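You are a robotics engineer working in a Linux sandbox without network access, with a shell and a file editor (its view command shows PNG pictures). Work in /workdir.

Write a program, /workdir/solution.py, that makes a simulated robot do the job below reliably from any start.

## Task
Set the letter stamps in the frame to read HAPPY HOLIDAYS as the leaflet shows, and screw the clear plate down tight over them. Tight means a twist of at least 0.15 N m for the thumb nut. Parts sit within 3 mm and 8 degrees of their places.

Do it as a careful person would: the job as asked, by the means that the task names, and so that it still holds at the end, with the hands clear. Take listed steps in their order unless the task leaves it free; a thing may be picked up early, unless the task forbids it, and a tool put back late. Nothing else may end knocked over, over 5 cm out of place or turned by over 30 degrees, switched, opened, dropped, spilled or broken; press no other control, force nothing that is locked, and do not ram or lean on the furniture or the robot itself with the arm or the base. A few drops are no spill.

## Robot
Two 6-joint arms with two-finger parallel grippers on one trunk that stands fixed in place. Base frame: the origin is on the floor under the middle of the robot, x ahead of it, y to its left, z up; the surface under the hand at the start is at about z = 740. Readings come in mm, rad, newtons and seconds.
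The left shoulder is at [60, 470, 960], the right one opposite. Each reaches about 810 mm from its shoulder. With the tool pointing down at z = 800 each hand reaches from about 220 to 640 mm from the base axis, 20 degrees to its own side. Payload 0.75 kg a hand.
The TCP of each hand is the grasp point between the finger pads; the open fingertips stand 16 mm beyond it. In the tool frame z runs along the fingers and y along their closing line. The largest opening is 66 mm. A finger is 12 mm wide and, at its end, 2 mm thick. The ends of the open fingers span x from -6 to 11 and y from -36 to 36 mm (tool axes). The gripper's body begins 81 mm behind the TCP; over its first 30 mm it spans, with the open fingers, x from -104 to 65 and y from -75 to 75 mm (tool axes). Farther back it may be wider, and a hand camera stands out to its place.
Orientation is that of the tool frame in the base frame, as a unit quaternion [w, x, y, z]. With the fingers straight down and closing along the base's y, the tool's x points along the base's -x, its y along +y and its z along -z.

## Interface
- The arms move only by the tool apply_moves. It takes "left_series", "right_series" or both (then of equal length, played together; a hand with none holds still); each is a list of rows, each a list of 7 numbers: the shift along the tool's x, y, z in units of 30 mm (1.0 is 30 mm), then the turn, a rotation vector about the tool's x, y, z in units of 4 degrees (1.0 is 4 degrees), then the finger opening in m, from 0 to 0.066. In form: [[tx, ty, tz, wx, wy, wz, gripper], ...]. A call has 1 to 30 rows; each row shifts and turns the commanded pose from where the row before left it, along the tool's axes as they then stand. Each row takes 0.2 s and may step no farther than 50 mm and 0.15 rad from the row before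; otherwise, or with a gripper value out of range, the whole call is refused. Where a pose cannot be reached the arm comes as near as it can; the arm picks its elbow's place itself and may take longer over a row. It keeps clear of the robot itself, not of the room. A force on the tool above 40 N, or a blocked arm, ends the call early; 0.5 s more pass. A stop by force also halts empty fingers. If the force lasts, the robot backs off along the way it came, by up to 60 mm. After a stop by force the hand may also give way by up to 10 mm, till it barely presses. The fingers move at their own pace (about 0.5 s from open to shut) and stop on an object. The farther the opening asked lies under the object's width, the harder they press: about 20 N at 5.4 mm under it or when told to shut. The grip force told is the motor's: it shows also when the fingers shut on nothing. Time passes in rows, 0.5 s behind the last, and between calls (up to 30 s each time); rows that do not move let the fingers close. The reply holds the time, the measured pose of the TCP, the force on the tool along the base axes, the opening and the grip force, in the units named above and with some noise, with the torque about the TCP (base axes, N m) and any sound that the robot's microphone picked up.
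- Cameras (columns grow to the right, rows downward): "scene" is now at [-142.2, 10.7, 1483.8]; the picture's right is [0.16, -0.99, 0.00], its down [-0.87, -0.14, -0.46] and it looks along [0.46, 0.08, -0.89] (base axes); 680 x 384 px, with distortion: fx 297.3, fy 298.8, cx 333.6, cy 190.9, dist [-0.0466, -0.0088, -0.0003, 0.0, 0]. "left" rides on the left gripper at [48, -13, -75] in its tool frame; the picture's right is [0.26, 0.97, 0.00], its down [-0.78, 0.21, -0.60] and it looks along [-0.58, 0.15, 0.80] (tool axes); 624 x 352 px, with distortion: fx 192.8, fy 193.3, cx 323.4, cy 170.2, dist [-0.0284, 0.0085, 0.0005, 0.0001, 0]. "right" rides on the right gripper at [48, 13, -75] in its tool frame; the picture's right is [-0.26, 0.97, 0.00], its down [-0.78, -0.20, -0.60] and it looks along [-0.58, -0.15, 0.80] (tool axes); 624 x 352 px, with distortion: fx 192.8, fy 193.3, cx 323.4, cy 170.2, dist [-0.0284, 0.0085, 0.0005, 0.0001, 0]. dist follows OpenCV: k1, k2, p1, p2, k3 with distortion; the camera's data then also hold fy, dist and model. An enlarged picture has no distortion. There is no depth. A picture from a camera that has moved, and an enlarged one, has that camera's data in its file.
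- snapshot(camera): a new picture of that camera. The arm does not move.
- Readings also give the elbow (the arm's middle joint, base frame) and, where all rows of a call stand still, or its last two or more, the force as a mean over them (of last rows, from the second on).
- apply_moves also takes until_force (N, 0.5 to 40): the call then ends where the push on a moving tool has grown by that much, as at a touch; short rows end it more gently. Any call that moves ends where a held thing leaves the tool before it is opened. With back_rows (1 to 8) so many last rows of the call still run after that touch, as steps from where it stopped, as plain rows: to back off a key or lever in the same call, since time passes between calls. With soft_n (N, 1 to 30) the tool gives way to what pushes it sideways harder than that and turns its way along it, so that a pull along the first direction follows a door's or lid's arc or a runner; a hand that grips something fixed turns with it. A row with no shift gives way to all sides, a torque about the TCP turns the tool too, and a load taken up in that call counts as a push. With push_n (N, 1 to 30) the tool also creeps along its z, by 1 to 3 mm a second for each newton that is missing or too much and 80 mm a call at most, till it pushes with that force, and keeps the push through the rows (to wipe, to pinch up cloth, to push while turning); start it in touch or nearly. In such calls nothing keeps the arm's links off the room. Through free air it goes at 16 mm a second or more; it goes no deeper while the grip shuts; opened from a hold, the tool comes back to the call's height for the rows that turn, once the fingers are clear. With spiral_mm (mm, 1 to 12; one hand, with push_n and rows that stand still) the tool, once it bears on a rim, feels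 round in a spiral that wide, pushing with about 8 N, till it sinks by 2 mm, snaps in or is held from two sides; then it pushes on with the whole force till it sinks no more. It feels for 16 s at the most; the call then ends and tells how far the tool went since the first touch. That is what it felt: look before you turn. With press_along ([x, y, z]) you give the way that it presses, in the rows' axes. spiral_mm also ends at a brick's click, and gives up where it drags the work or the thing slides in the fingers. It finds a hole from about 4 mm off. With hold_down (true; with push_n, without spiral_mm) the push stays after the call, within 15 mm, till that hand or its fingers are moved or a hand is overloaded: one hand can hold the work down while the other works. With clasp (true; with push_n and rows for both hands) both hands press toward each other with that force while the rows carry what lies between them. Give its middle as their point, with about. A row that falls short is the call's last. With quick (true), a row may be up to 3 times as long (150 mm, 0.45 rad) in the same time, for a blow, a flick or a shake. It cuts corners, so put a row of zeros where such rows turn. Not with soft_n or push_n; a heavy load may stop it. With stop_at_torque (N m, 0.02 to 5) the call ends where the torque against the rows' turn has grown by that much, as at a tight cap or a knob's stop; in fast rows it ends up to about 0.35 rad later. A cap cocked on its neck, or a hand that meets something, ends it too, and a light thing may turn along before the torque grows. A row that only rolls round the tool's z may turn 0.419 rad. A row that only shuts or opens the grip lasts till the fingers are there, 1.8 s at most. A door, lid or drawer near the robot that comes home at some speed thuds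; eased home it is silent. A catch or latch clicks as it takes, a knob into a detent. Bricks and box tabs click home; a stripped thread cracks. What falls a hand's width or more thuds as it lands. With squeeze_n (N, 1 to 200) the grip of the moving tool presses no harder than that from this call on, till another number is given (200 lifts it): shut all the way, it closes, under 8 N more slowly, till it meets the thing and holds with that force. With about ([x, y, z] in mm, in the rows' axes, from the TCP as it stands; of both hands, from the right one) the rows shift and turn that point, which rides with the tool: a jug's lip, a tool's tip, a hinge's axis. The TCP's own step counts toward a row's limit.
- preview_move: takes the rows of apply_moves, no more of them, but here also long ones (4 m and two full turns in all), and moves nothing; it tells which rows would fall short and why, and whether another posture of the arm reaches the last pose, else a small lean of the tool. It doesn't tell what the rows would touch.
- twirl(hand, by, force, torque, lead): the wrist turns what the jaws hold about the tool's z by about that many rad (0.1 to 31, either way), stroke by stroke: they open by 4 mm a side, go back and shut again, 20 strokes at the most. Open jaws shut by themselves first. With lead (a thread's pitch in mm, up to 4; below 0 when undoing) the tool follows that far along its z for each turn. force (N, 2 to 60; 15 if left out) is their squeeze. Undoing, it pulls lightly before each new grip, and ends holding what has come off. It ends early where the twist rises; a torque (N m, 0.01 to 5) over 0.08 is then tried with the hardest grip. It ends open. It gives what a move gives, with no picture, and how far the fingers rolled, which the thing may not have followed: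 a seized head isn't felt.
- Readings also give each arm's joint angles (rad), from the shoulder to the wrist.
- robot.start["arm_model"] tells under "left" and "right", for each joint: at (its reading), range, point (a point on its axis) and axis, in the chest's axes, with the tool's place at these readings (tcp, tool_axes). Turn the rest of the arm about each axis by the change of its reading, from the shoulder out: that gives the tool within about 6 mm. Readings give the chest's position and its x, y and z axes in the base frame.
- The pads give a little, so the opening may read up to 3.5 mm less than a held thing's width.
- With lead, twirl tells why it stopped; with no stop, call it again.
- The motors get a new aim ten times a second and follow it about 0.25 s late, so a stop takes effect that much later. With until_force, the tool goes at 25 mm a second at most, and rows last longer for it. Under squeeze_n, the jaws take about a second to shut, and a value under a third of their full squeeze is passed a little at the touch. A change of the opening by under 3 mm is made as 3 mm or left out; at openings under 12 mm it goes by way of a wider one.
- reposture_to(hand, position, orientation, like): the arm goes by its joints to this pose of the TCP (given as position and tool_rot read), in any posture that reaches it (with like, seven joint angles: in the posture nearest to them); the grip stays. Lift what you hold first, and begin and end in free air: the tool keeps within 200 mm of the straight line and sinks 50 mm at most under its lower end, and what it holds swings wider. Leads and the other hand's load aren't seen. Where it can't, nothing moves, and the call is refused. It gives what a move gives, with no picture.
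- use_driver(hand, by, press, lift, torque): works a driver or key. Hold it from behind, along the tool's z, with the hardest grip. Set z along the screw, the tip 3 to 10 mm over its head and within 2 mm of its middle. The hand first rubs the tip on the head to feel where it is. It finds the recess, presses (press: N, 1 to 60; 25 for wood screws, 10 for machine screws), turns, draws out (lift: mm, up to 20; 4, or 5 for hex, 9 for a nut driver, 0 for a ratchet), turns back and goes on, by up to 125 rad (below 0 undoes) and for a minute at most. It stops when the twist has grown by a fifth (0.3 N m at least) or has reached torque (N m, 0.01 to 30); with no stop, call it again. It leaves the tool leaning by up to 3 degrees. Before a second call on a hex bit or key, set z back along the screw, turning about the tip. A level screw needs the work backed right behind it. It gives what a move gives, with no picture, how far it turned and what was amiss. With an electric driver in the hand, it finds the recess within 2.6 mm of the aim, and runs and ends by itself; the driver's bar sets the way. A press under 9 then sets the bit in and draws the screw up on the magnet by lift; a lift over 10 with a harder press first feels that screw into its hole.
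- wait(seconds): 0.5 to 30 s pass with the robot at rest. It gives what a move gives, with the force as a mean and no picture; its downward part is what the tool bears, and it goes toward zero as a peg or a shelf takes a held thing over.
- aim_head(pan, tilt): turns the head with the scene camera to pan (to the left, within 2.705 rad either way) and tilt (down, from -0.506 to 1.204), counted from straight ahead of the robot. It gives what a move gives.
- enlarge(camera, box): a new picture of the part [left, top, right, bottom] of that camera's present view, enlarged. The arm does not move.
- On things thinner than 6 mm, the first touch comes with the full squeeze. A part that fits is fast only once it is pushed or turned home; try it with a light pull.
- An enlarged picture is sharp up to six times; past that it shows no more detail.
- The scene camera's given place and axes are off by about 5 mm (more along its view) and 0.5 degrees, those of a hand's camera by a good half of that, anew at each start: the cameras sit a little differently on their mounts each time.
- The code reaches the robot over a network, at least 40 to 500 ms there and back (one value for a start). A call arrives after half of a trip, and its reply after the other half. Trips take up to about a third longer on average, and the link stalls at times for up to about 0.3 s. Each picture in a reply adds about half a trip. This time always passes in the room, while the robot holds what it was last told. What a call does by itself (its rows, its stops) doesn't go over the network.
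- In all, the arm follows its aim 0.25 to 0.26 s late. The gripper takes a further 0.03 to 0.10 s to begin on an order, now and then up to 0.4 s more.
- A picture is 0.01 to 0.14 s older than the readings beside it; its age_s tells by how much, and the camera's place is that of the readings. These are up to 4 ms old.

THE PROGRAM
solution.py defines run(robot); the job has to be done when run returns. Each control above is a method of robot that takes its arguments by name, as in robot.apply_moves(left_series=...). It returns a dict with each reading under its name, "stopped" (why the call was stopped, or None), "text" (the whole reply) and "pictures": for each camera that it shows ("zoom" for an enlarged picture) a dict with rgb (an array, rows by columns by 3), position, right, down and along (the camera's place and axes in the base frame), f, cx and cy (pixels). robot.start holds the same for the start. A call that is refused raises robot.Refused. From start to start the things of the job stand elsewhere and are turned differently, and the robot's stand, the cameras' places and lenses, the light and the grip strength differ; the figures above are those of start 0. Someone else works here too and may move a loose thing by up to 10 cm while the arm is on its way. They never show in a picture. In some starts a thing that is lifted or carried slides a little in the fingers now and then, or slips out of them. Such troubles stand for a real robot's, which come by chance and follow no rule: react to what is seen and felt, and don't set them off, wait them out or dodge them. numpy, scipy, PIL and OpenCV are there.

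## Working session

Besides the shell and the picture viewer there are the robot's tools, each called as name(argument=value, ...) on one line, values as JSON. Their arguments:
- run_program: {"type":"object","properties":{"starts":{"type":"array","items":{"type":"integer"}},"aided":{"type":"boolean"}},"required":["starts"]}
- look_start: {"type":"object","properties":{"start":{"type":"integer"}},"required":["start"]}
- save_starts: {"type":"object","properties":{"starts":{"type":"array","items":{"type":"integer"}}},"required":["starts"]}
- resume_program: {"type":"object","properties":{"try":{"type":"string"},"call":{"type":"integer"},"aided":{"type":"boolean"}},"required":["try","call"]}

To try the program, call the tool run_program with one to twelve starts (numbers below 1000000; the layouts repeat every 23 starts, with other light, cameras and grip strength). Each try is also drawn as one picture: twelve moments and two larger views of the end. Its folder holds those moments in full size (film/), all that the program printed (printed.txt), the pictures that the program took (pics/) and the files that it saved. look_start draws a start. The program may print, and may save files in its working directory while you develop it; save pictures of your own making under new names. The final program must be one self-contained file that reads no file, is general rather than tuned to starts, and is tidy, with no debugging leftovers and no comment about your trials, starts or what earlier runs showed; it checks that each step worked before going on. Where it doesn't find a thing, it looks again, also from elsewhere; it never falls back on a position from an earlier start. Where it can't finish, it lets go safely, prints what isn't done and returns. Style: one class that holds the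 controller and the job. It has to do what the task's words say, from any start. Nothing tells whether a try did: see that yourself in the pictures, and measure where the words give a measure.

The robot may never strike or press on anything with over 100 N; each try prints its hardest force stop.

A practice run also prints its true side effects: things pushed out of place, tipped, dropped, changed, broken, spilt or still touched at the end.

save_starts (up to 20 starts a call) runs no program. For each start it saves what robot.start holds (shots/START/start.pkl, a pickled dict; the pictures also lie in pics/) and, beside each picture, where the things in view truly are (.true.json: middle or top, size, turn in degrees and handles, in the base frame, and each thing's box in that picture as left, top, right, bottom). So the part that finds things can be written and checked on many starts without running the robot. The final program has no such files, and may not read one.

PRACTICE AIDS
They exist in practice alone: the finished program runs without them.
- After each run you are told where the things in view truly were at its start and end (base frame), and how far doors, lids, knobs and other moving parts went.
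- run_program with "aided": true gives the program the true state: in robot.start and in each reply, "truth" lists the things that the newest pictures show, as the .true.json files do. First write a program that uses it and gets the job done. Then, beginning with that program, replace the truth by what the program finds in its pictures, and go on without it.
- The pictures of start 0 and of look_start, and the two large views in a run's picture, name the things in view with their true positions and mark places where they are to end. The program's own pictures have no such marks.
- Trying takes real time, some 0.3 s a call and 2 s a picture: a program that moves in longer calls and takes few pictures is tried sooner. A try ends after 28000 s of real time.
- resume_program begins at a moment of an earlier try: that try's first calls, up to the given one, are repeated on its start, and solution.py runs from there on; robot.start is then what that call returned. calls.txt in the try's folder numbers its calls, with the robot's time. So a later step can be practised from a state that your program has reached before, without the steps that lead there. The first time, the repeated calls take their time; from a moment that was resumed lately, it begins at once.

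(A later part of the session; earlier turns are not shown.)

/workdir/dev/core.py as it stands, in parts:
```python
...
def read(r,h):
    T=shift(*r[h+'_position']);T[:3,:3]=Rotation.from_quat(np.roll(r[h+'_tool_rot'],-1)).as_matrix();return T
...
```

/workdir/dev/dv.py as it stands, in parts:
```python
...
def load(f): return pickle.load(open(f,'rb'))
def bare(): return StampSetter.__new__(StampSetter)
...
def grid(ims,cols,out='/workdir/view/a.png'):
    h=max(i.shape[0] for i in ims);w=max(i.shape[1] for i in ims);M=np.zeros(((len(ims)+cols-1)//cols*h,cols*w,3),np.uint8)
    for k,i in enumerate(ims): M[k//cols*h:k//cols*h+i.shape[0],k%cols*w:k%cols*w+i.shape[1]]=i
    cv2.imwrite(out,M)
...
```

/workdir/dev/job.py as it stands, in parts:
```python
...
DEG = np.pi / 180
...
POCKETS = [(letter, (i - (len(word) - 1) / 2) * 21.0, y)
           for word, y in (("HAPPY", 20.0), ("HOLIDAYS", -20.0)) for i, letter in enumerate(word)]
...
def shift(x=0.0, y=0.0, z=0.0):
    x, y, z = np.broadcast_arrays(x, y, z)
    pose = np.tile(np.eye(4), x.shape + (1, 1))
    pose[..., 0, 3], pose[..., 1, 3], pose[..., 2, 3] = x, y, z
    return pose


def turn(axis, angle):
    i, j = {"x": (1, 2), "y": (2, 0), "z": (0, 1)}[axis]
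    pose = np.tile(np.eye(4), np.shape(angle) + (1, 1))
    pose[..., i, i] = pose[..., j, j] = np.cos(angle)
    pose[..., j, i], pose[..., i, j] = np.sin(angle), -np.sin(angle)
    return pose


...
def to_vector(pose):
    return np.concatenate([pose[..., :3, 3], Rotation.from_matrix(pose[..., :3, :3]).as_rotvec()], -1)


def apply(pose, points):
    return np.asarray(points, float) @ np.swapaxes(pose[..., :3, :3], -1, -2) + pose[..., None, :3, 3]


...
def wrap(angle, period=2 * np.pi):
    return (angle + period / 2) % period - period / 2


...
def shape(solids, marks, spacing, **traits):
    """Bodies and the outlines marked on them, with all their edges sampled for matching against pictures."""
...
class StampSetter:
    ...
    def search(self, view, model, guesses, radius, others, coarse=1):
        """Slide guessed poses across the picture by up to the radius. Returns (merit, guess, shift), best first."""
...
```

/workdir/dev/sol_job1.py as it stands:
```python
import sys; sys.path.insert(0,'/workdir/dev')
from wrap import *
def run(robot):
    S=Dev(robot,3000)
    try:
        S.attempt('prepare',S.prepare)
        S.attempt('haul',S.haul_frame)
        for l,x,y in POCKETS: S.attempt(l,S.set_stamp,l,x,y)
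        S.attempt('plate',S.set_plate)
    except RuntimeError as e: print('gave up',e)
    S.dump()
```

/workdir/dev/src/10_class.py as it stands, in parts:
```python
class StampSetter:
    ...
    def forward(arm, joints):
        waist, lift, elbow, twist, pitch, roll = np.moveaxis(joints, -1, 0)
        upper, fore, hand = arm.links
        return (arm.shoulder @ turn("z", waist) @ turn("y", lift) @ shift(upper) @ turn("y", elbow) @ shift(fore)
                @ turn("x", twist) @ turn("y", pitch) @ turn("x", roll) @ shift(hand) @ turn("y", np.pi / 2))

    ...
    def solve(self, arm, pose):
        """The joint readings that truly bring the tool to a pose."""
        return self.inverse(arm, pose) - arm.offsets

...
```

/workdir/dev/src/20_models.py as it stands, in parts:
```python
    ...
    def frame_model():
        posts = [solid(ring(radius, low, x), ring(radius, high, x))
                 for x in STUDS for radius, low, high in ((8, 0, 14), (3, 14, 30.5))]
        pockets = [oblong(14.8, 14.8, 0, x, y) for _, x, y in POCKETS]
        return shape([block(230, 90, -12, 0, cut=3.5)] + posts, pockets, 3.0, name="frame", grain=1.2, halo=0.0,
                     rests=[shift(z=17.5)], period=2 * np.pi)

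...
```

run_program(starts=[2])

```text
start 2: the program ran to its end; ended at 114 s after 114 calls; force stops 0; side effects: none; picture: runs/018_start2/film.png
truly, at the start (base frame, mm): stamp frame middle [511.0, 9.0, 764.0], turned -135.0 degrees; red letter stamp middle [527.0, 151.0, 755.0], turned 10.0 degrees; red letter stamp middle [600.0, 304.0, 764.0], turned -90.0 degrees; blue letter stamp middle [600.0, 256.0, 764.0], turned -90.0 degrees; green letter stamp middle [676.0, 232.0, 755.0], turned -46.0 degrees; green letter stamp middle [391.0, 246.0, 755.0], turned -71.0 degrees; yellow letter stamp middle [550.0, 304.0, 764.0], turned -90.0 degrees; purple letter stamp middle [550.0, 256.0, 764.0], turned -90.0 degrees; orange letter stamp middle [658.0, 108.0, 755.0], turned -20.0 degrees; pink letter stamp middle [611.0, 150.0, 755.0], turned -73.0 degrees; pink letter stamp middle [500.0, 304.0, 764.0], turned -90.0 degrees; teal letter stamp middle [500.0, 256.0, 764.0], turned -90.0 degrees; brown letter stamp middle [462.0, 437.0, 755.0], turned -149.0 degrees; brown letter stamp middle [686.0, -255.0, 755.0], turned -153.0 degrees; clear keeper plate middle [580.0, -240.0, 774.0], turned -90.0 degrees; thumb nut middle [424.0, -336.0, 747.0], turned 172.0 degrees
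truly, at the end (base frame, mm): stamp frame middle [511.0, 9.0, 764.0], turned -135.0 degrees; red letter stamp middle [527.0, 151.0, 755.0], turned 10.0 degrees; red letter stamp middle [600.0, 304.0, 764.0], turned -90.0 degrees; blue letter stamp middle [600.0, 256.0, 764.0], turned -90.0 degrees; green letter stamp middle [676.0, 232.0, 755.0], turned -46.0 degrees; green letter stamp middle [391.0, 246.0, 755.0], turned -71.0 degrees; yellow letter stamp middle [550.0, 304.0, 764.0], turned -90.0 degrees; purple letter stamp middle [550.0, 256.0, 764.0], turned -90.0 degrees; orange letter stamp middle [658.0, 108.0, 755.0], turned -20.0 degrees; pink letter stamp middle [611.0, 150.0, 755.0], turned -73.0 degrees; pink letter stamp middle [500.0, 304.0, 764.0], turned -90.0 degrees; teal letter stamp middle [500.0, 256.0, 764.0], turned -90.0 degrees; brown letter stamp middle [462.0, 437.0, 755.0], turned -149.0 degrees; brown letter stamp middle [686.0, -255.0, 755.0], turned -153.0 degrees; clear keeper plate middle [580.0, -240.0, 774.0], turned -90.0 degrees; thumb nut middle [424.0, -336.0, 747.0], turned 172.0 degrees
```

```bash
cd /workdir && sed 's/^\[[0-9]* [0-9]*s\]//' runs/018_start2/log.txt
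```

```text
 time_s: 16.2
left_position: [329.2, 152.5, 899.6]
left_tool_rot: [-0.003, -0.15, 0.989, 0.001]
left_wrist_force: [-2.9, 3.4, -1.3]
left_mean force: [-3.43, 3.62, -1.97]
left_wrist_torque: [-0.15, -0.09, 0.03]
left_finger_gap: 66.0
left_gripper_force: 0.1
left_joint angles: [0.866, 0.304, 0.0, 1.712, 0.003, 1.131, 1.164]
left_elbow: [155.2, 358.1, 1229.0]
right_position: [148.6, -698.4, 1029.2]
right_tool_rot: [0.0, 0.382, 0.924, 0.001]
right_wrist_force: [0.2, 0.1, -0.7]
right_mean force: [0.34, 0.61, -1.25]
right_wrist_torque: [-0.09, 0.0, -0.03]
right_finger_gap: 66.0
right_gripper_force: 0.0
right_joint angles: [-1.201, -0.37, 0.0, 2.047, 0.0, 1.464, -0.417]
right_elbow: [40.9, -421.1, 1261.1]
left joints allow a turn about the tool's z of: [4.189, -1.745]
chest position: [-0.0, -0.1, 960.0]
chest axes: [[1.0, 0.0, 0.0], [0.0, 1.0, 0.0], [0.0, 0.0, 1.0]]
head pan, tilt: [-0.07, 0.876]
 joint 5 step 1.5
  -0  -0  -0  -0  -1  -3  -3  -3  -3  -3  -3  -3  -3  -3  -3  -3  -3  -3  -3  -3  -3  -3  -3  -3  -5  -5
   0   0   0   0   0   0   0   0   0   0   0   0   0   0   0   0   0   0   0   0   0   0   0   0   0   0
   0   0   0   0  -2  -2  -2  -3  -3  -2  -2  -2  -2  -3  -2  -3  -3  -3  -3  -3  -3  -2  -2  -2  -2  -3
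  -0  -0  -0  -0   5   5   5   5   5   5   5  -0  -0  -0   5   5   5   5   5   1   1   1   1   6   6   3
   0   0  -2  -2   0   2   2   0  -2  -2  -4  -2  -4  -4  -4  -4  -4  -4  -4  -4  -4  -4  -4  -4  -4  -4
  -0   3   3   3   3   3   3   7   7   7   7  19  19  19  19  19  19  19  19  29  29  29  29  31  31  38
 joint 0 step 0.5
   2   4   4   4   4   4   4   6   6   7   7   7   7   7   9   9   9   9   9  11  13  13  13  14  14  14
   0   0   0   0   0   0   0   0   0   1   1   1   1   1   1   1   1   1   1   1   1   1   1   1   1   1
   0   0   0   0   0   0   0   0   1   0   0   0   0   0   0   0   0   0   0   0   0   0   0   0   0   0
  -0  -0  -0  -0  -0  -0  -0   2   2   2   2   2   2   2   2   2   2   2   2   2   2   2   2   2   2   2
  -2  -4  -4  -4  -4  -6  -6  -6  -6  -6  -2   0   0   0   0   0  -4  -4  -4  -4  -4  -4  -4  -4  -4  -4
  -0   1   1   3   3   3   3   3   3   5   3  -2  -2  -2  -2  -2  -2  -2  -2  -2  -2  -2  -2  -0   1   1
 joint 3 step 1.5
  -0  -0  -0  -0  -0  -0  -0  -0  -0  -0  -0  -0  -0  -0  -0  -0  -0  -0  -0  -0  -0  -0  -0  -0  -0  -0
   0   0   0   0   0   0   0   0   0   0   0   0   0   0   0   0   0   0   0   0   0   0   0   0   0   0
   0   0   0   0  -2  -2  -2   0   0   0   0   0   0   0   0  -2  -2  -2  -2  -2  -2  -2  -2  -2  -2  -2
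  -0  -0   5   5   5   5  11  11  11  14  14  14  14  14  14  19  23  23  23  23  28  28  28  28  28  33
   2   2   2   2   2   2   2   2   2   2   2   2   2   2   2   2   2   2   2   2   2   2   2   2   2   2
  -0  -0  -2  -2  -2  -2  -4  -4  -4  -4  -2  -2  -0  -0   1   1  -0  -2  -2  -2  -0  -0  -0   1   1   1
 joint 4 step 1.5
  -0  -0  -0  -2  -2  -2  -2  -2  -2  -2  -2  -2  -2  -2  -2  -2  -2  -2  -2  -2  -2  -2  -2  -0  -0  -0
   0   0   0   0   0   0   0   0   0   0   0   0   0   0   0   0   0   0   0   0   0   0   0   0   0   0
   0   0   0   0   0   0   0   0   0   0   0   2   2   2   0   0   0   0   0   0   0   0   0   0   0   0
  -0  -0  -0  -0  -0  -0  -0  -0  -0  -0  -0  -0  -0  -0  -0  -0  -0  -0  -0  -0  -0  -0  -0  -0  -0  -0
   0   6   7   7   7  13  13  13  13  18  20  20  20  25  25  27  27  32  32  34  34  39  41  41  41  41
  -0  -0  -0  -0  -0  -0  -0  -0  -0  -0  -0  -0  -0  -0  -0  -0  -0  -0  -0  -0  -0  -0  -0  -0  -0  -0
```

```bash
cd /workdir/dev && cat > f4.py <<'E'
from dv import *
np.set_printoptions(precision=1,suppress=True,linewidth=220,formatter={'float':lambda x:'%6.1f'%x})
for run,arm in [(r,a) for r in sys.argv[1:] for a in('left','right')]:
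    tr,dr=load(f'/workdir/runs/{run}/trace.pkl')
    D=[d for d in dr if d['arm']==arm and len(d['c'])>3 and (d['free'] or d['q'][1]<d['q0'][1]-.03)]
    if len(D)<12: continue
    q=np.array([d['q'] for d in D]);ld=np.array([d['c'][-2]-d['q'] for d in D])*1e3
    last=np.array([d['c'][-3]-d['c'][-4] for d in D]);mv=q-np.array([d['q0'] for d in D])
    hand=np.cos(q[:,1]+q[:,2])*np.cos(q[:,4])-np.sin(q[:,1]+q[:,2])*np.sin(q[:,4])*np.cos(q[:,3])
    fore=np.cos(q[:,1]+q[:,2]);up=np.cos(q[:,1])
    print(run,arm,len(D))
    for j in range(6):
        ok=(abs(last[:,j])>.001)&(abs(mv[:,j])>.008)&(np.sign(last[:,j])==np.sign(mv[:,j]));s=np.sign(last[ok,j]);one=np.ones(ok.sum())
        g={1:(306*up+300*fore+90*hand)/500,2:(300*fore+90*hand)/300,4:hand}.get(j,0*up)[ok];g0=g-g.mean()
        y=ld[ok,j];o=''
        for X in(np.c_[one,s],np.c_[one,s,g0,s*g0]):
            w=np.linalg.solve(X.T@X+1e-3*np.eye(X.shape[1]),X.T@y);r=y-X@w;o+=f' {w} sd {r.std():.1f} mad {1.48*np.median(abs(r)):.1f}'
        print(' ',j,'%3d'%ok.sum(),'g %.2f'%g.mean(),o)
E
python3 f4.py 015_start0 016_start0 016_start2
```

```text
015_start0 left 71
  0  20 g 0.00  [   0.1    2.6] sd 1.7 mad 1.6 [   0.1    2.6    0.0    0.0] sd 1.7 mad 1.6
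  1  69 g 0.99  [ -24.8   19.2] sd 6.9 mad 6.1 [ -26.2   20.5  -19.4   21.7] sd 3.7 mad 2.8
  2  62 g 0.89  [  -6.2    7.0] sd 7.1 mad 5.2 [  -6.0    6.8   -5.0    4.7] sd 7.1 mad 5.2
  3  25 g 0.00  [   0.3    3.6] sd 2.4 mad 2.6 [   0.3    3.6    0.0    0.0] sd 2.4 mad 2.6
  4  69 g 0.04  [   1.3    3.9] sd 5.1 mad 3.7 [   1.2    4.0    3.5   -3.5] sd 5.1 mad 3.8
  5  34 g 0.00  [   1.1    3.3] sd 3.4 mad 3.3 [   1.1    3.3    0.0    0.0] sd 3.4 mad 3.3
015_start0 right 15
  0  11 g 0.00  [   0.5    4.6] sd 2.9 mad 3.4 [   0.5    4.6    0.0    0.0] sd 2.9 mad 3.4
  1  15 g 0.96  [ -21.4   15.8] sd 10.4 mad 12.2 [ -36.1    9.5   31.8   85.8] sd 3.6 mad 2.4
  2  15 g 0.97  [  -6.0    7.6] sd 7.8 mad 6.1 [  -7.9    7.8   -6.2  -68.1] sd 6.7 mad 3.3
  3   6 g 0.00  [   1.6    9.5] sd 1.7 mad 1.7 [   1.6    9.5    0.0    0.0] sd 1.7 mad 1.7
  4  15 g 0.07  [   0.5    1.8] sd 4.2 mad 2.7 [   0.2    1.3  -26.5  -16.6] sd 3.2 mad 2.2
  5  12 g 0.00  [  -1.2    5.0] sd 3.9 mad 3.4 [  -1.2    5.0    0.0    0.0] sd 3.9 mad 3.4
016_start0 left 71
  0  22 g 0.00  [  -0.1    2.5] sd 2.2 mad 1.8 [  -0.1    2.5    0.0    0.0] sd 2.2 mad 1.8
  1  66 g 0.88  [ -23.7   18.0] sd 8.0 mad 6.4 [ -24.8   19.5  -25.0   17.4] sd 5.6 mad 5.2
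  2  53 g 0.80  [  -1.1    5.4] sd 5.7 mad 5.1 [  -1.5    5.3   -3.9  -10.0] sd 5.4 mad 5.1
  3  24 g 0.00  [  -0.6    4.2] sd 3.3 mad 3.9 [  -0.6    4.2    0.0    0.0] sd 3.3 mad 3.9
  4  65 g 0.02  [  -1.1    4.4] sd 4.5 mad 4.7 [  -1.1    4.4  -10.6   -3.1] sd 4.4 mad 5.5
  5  32 g 0.00  [  -0.3    3.6] sd 3.9 mad 2.8 [  -0.3    3.6    0.0    0.0] sd 3.9 mad 2.8
016_start2 left 112
  0  31 g 0.00  [  -0.0    2.8] sd 2.0 mad 1.9 [  -0.0    2.8    0.0    0.0] sd 2.0 mad 1.9
  1 102 g 0.99  [ -21.6   20.6] sd 6.4 mad 4.9 [ -22.6   21.6  -18.5   17.6] sd 4.3 mad 4.3
  2  93 g 0.88  [ -12.4    8.9] sd 8.6 mad 8.2 [ -12.2    8.3  -22.2    7.0] sd 8.2 mad 6.4
  3  38 g 0.00  [   0.4    4.4] sd 4.5 mad 3.8 [   0.4    4.4    0.0    0.0] sd 4.5 mad 3.8
  4 106 g 0.01  [   1.0    3.6] sd 5.4 mad 4.7 [   0.9    3.6   -1.7   -2.2] sd 5.3 mad 4.7
  5  63 g 0.00  [  -0.5    3.5] sd 4.1 mad 3.7 [  -0.5    3.5    0.0    0.0] sd 4.1 mad 3.7
016_start2 right 35
  0  15 g 0.00  [   0.5    2.2] sd 2.4 mad 2.4 [   0.5    2.2    0.0    0.0] sd 2.4 mad 2.4
  1  33 g 1.03  [ -25.4   17.9] sd 8.4 mad 6.3 [ -27.8   21.8  -27.9   15.1] sd 3.6 mad 3.3
  2  26 g 1.00  [  -6.1    9.0] sd 5.4 mad 4.9 [  -6.0    9.2    8.6    8.6] sd 5.3 mad 5.0
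  3  18 g 0.00  [   0.5    3.9] sd 2.0 mad 1.5 [   0.5    3.9    0.0    0.0] sd 2.0 mad 1.5
  4  33 g 0.19  [   0.7    5.7] sd 5.0 mad 4.6 [   0.8    5.5   -5.4    3.3] sd 4.9 mad 5.5
  5  20 g 0.00  [   1.3    3.4] sd 3.3 mad 5.1 [   1.3    3.4    0.0    0.0] sd 3.3 mad 5.1
```

```bash
cd /workdir/dev && cat > f5.py <<'E'
from dv import *
np.set_printoptions(precision=2,suppress=True,linewidth=220,formatter={'float':lambda x:'%6.2f'%x})
S=bare()
def loads(q):
    hand=np.cos(q[1]+q[2])*np.cos(q[4])-np.sin(q[1]+q[2])*np.sin(q[4])*np.cos(q[3]);fore=np.cos(q[1]+q[2]);up=np.cos(q[1])
    return np.array([0,(306*up+300*fore+90*hand)/500-1,fore+.3*hand-.9,np.cos(q[1]+q[2])*np.sin(q[3])*np.sin(q[4]),hand,0])
for run,name in [(r,a) for r in sys.argv[1:] for a in('left',)]:
    tr,dr=load(f'/workdir/runs/{run}/trace.pkl');st=load(f'/workdir/runs/{run}/state.pkl');arm=Bag(**st['arms'][name=='right'])
    D=[d for d in dr if d['arm']==name and len(d['c'])>2 and d['free'] and S.forward(arm,d['q'])[2,3]<900]
    for d in D:
        T=S.forward(arm,d['q']);P=S.forward(arm,d['q']+1e-5*np.eye(6));d['J']=np.c_[((P-T)@[0,0,25,1])[:,:3],to_vector(P@inv(T))[:,3:]].T/1e-5;d['g']=loads(d['q'])
    def pred(x,d):
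        x=x*1e-3;mid=x[:6]+x[12:18]*d['g'];half=x[6:12]+x[18:24]*d['g'];k=np.clip(x[24:30]*10,0,.9)
        q=d['q0']+k*(d['c0']-mid-d['q0'])*.5
        for c in d['c'][-6:]: q=np.clip(q,c-mid-half,c-mid+half);q=q+k*(c-mid-q)*.4
        return q+k*(c-mid-q)
    x0=np.r_[0,-24,-6,0,0,0, 2.7,20,7,4,4,3.5, 0,-20,-5,0,0,0, 0,18,5,0,0,0, np.ones(6)*5.];sd=np.r_[1,5,5,2,2,1,1,4,3,2,2,1,.1,8,8,4,4,.1,.1,8,5,.1,.1,.1,np.ones(6)*10]
    W=np.array([.7,.7,1.2,.004,.004,.004])
    res=lambda x:np.array([d['J']@(d['q']-pred(x,d)) for d in D])
    x=least_squares(lambda x:np.r_[(res(x)/W).ravel(),(x-x0)/sd],x0,loss='soft_l1',x_scale=sd,max_nfev=25).x
    print(run,name,len(D));print(x.reshape(5,6))
    R=res(x)*[1,1,1,1e3,1e3,1e3];n=np.array([len(d['c']) for d in D]);mad=lambda r:1.48*np.median(abs(r),0)
    print('long',mad(R[n>3]),'short',mad(R[n==3]),'prior',mad((res(x0)*[1,1,1,1e3,1e3,1e3])[n>3]))
E
timeout 550 python3 f5.py 015_start0 016_start2
```

```text
015_start0 left 107
[[  1.38 -26.40  -7.35  -0.41   1.42   0.84]
 [  2.84  21.11   7.45   2.48   6.43   3.42]
 [ -0.00 -25.26  -7.74   8.16 -10.11   0.00]
 [ -0.00  18.08   4.88   0.00  -0.00  -0.00]
 [  5.31   3.76  20.03  12.02  45.20  12.67]]
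long [  0.45   0.84   1.21   2.44   1.66   2.47] short [  0.78   0.70   0.90   2.01   1.38   2.24] prior [  1.35   0.99   1.76   2.23   2.95   2.76]
016_start2 left 210
[[  0.31 -23.15 -11.97   0.02   0.19   0.61]
 [  3.91  22.64   8.88   2.97   0.82   3.92]
 [ -0.00 -25.74 -10.36  14.92  -3.94   0.00]
 [ -0.00  17.70   3.33  -0.00   0.00  -0.00]
 [ 10.83   5.07  29.66  19.35   7.09  19.08]]
long [  1.04   1.02   1.16   2.26   2.01   2.43] short [  0.67   0.60   0.90   2.34   2.65   2.28] prior [  1.78   1.32   1.62   3.30   3.85   2.28]
```

```bash
cd /workdir && cat > dev/ovs.py <<'E'
from dv import *
run=sys.argv[1];ims=[]
for n in sys.argv[3:]:
    im=cv2.imread(f'/workdir/runs/{run}/ov/{n}.jpg');k=624/im.shape[1];im=cv2.resize(im,None,fx=k,fy=k,interpolation=cv2.INTER_AREA);cv2.putText(im,n,(4,16),0,.55,(0,255,255),2);ims.append(im)
grid(ims,int(sys.argv[2]))
E
grep "m[0-9]* stamp" runs/016_start2/log.txt | awk '{print $5,$6}' | sort | awk '{a[$1]=a[$1]" "$2} END{for(k in a)print k,a[k]}'; grep "grip" runs/016_start2/log.txt -B1 | grep -v "^--" | paste - - | awk '{printf "%s:%s ", $5, $0~/True/?"":"F"; match($0,/grip [A-Za-z]* \[[^]]*\]/); print substr($0,RSTART+10,RLENGTH-10)}' | tr '\n' ' ' | cut -c1-2000; cd dev; python3 ovs.py 016_start2 2 77 79 92 91
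```

```text
A  0.62 0.81 0.81 0.84 0.85 0.85 0.86 0.86 0.87 0.89
O  0.61 0.68 0.69 0.71 0.71 0.73 0.73 0.75 0.78
P  0.64 0.71 0.74 0.76 0.82 0.83 0.84 0.85 0.87 0.88
D  0.69 0.81 0.83 0.83 0.83
S  0.51 0.51 0.82 0.84 0.85 0.86 0.86 0.90
H  0.66 0.73 0.75 0.80 0.82 0.83 0.86 0.88 0.88 0.89 0.91 0.93 0.93
I  0.75 0.76 0.78 0.84 0.88
Y  0.75 0.75 0.76 0.78 0.82 0.83 0.85 0.86 0.87 0.90
L  0.31 0.32 0.56 0.57 0.66 0.83
H: [2.7, -0.5, 13.7] H: [2.4, -0.5, 14.2] H: [2.5, -0.5, 14.2] A: [2.9, -0.4, 12.6] A: [2.7, -0.5, 13.1] A: [2.7, -0.4, 13.1] P: [3.8, -0.6, 12.9] P: [3.4, -0.5, 13.8] P: [3.6, -0.6, 13.4] P: [4.9, -0.4, 17.0] P: [4.7, -0.4, 17.5] P: [4.9, -0.5, 17.0] Y: [2.7, -0.5, 13.5] Y: [2.6, -0.5, 13.9] Y: [2.7, -0.5, 13.8] H: [3.3, -0.4, 13.6] H: [3.4, -0.4, 13.5] H: [2.8, -0.4, 13.6] H: [2.7, -0.5, 16.7] H: [2.9, -0.5, 16.4] O: [3.1, -0.2, 16.5] O: [3.1, -0.3, 16.3] O: [2.9, -0.4, 16.8] O: [2.9, -0.4, 16.7] O: [2.8, -0.4, 16.8] O: [2.7, -0.3, 17.0] O: [2.8, -0.4, 16.8] L:F  [2.4, 0.2, 12.3] L: [3.0, -0.5, 13.0] L: [3.3, -0.5, 12.5] I: [3.3, -0.5, 13.3] I: [3.1, -0.5, 15.9] I: [3.0, -0.3, 15.9] D: [4.4, -0.6, 10.4] D: [4.4, -0.6, 10.5] D: [4.5, -0.7, 10.2] A: [3.1, -0.6, 13.0] A: [2.8, -0.6, 13.6] A: [2.9, -0.6, 13.5] Y: [4.5, -0.1, 16.1] Y: [3.7, -0.4, 18.0] Y: [3.9, -0.3, 17.4] S: [4.3, -0.7, 14.4] S: [4.0, -0.7, 14.8] S: [4.1, -0.7, 14.7] S: [4.0, -0.7, 14.8] S: [4.0, -0.7, 14.8] plate: [3.8, -0.3, 10.5] plate: [3.8, -0.1, 9.6] plate: [3.8, -0.3, 10.4] plate: [3.8, -0.3, 10.5] plate: [3.8, -0.7, 12.2] 
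```

View /workdir/view/a.png

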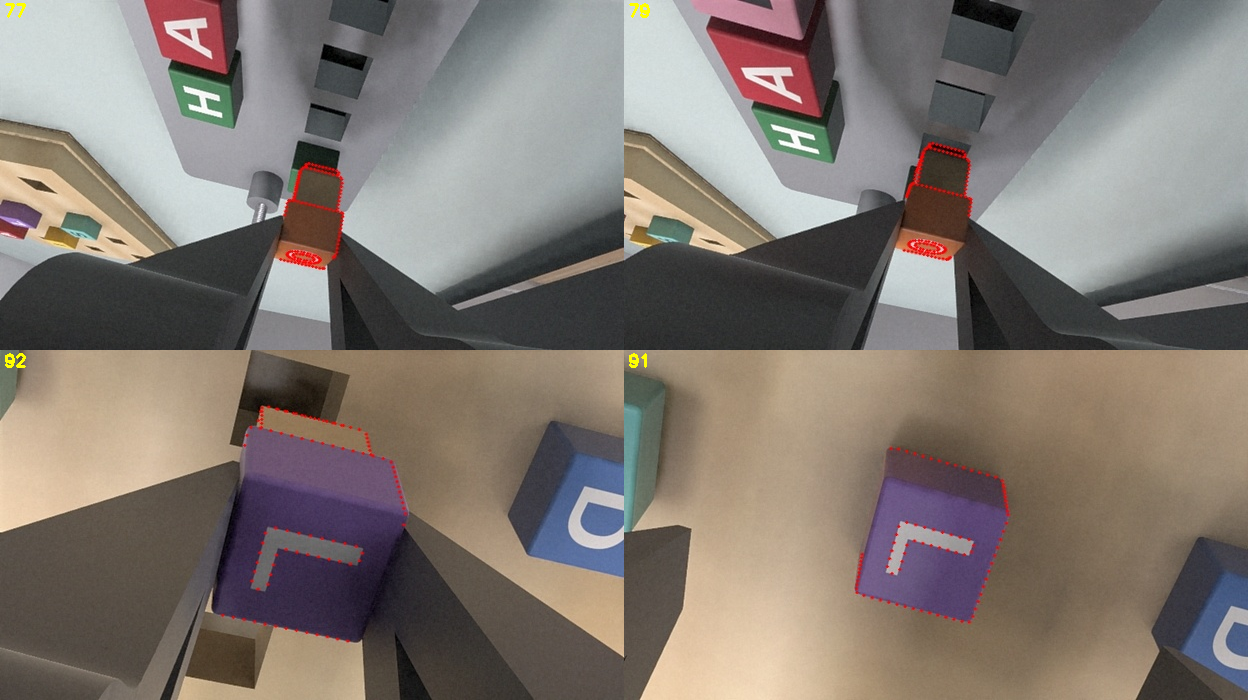

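```bash
cd /workdir && cat > dev/d3.py <<'E'
from dv import *
import re
S=bare();fm=S.frame_model()
for run in sys.argv[1:]:
    L=open(f'/workdir/runs/{run}/log.txt').read().split('\n');out=[]
    for a,b,c in zip(L,L[1:],L[2:]):
        m=re.search(r'm(\d+) stamp (\w) (\S+) \[(.*?)\] y(\S+) t(\S+)',b);f=re.search(r'frame \S+ \[(.*?)\] y(\S+)',a)
        if m and f and 'grip' not in c:
            F=shift(*map(float,f[1].split(',')))@turn('z',float(f[2])*DEG);p=apply(inv(F),list(map(float,m[4].split(','))))[0]
            k=min(POCKETS,key=lambda k:np.hypot(k[1]-p[0],k[2]-p[1]));print(run,m[1],m[2],m[3],p-[k[1],k[2],7],'yaw %.1f'%(wrap(float(m[5])-float(f[2]),90)),'tilt',m[6])
E
cd dev; python3 d3.py 016_start0 016_start2; python3 ovs.py 016_start0 2 48 49
```

```text
016_start0 32 H 0.90 [-0.35  0.02 -0.1 ] yaw 0.2 tilt 0.1
016_start0 40 A 0.80 [ 0.15 -0.34 -0.1 ] yaw 0.3 tilt 1.7
016_start0 48 P 0.72 [0.81 0.09 2.2 ] yaw 0.4 tilt 1.9
016_start2 31 H 0.93 [-0.11 -0.24  0.2 ] yaw 0.0 tilt 1.2
016_start2 39 A 0.86 [0.43 0.27 0.2 ] yaw 0.5 tilt 1.1
016_start2 47 P 0.84 [0.37 0.28 0.4 ] yaw 0.4 tilt 1.4
016_start2 55 P 0.87 [-0.06  0.3   0.5 ] yaw -0.3 tilt 0.6
016_start2 63 Y 0.90 [0.24 0.39 0.  ] yaw 0.5 tilt 0.9
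016_start2 74 H 0.93 [0.05 0.36 0.1 ] yaw 0.3 tilt 0.9
016_start2 90 O 0.78 [0.25 0.27 0.2 ] yaw 0.6 tilt 2.4
016_start2 99 L 0.66 [0.56 0.31 0.  ] yaw 1.2 tilt 1.9
016_start2 107 I 0.76 [0.67 0.26 1.3 ] yaw 0.5 tilt 1.0
016_start2 115 D 0.83 [0.43 0.01 0.6 ] yaw -0.1 tilt 1.6
016_start2 123 A 0.84 [0.79 0.18 1.1 ] yaw 0.7 tilt 1.4
016_start2 131 Y 0.82 [ 0.09 -0.    0.4 ] yaw -0.6 tilt 1.9
016_start2 144 S 0.90 [0.26 0.25 0.5 ] yaw 0.7 tilt 0.9
```

View /workdir/view/a.png

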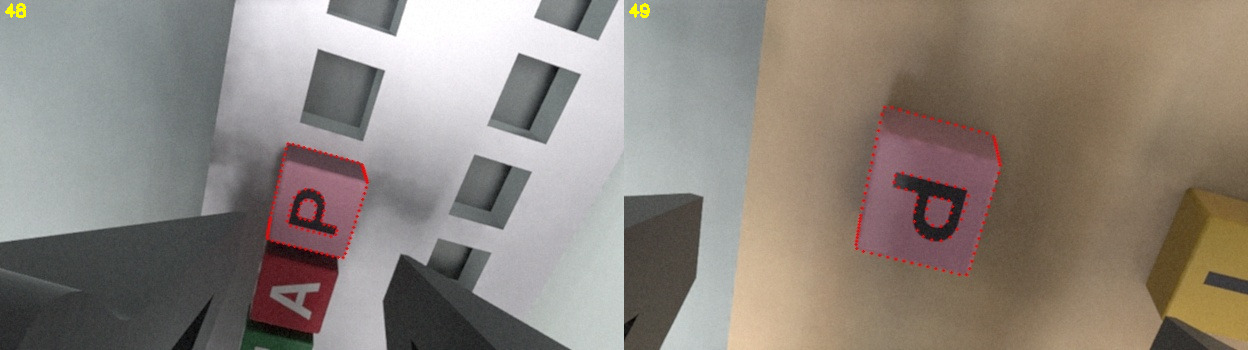

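```bash
cd /workdir && ls && wc -l dev/src/*.py dev/wrap.py dev/sol_job1.py
```

```text
dev
pics
runs
shots
solution.py
start0
tools
view
  159 dev/src/00_head.py
  231 dev/src/10_class.py
   77 dev/src/20_models.py
  235 dev/src/30_vision.py
  242 dev/src/40_survey.py
  135 dev/src/50_plan.py
  220 dev/src/60_handle.py
   80 dev/wrap.py
   11 dev/sol_job1.py
 1390 total
```

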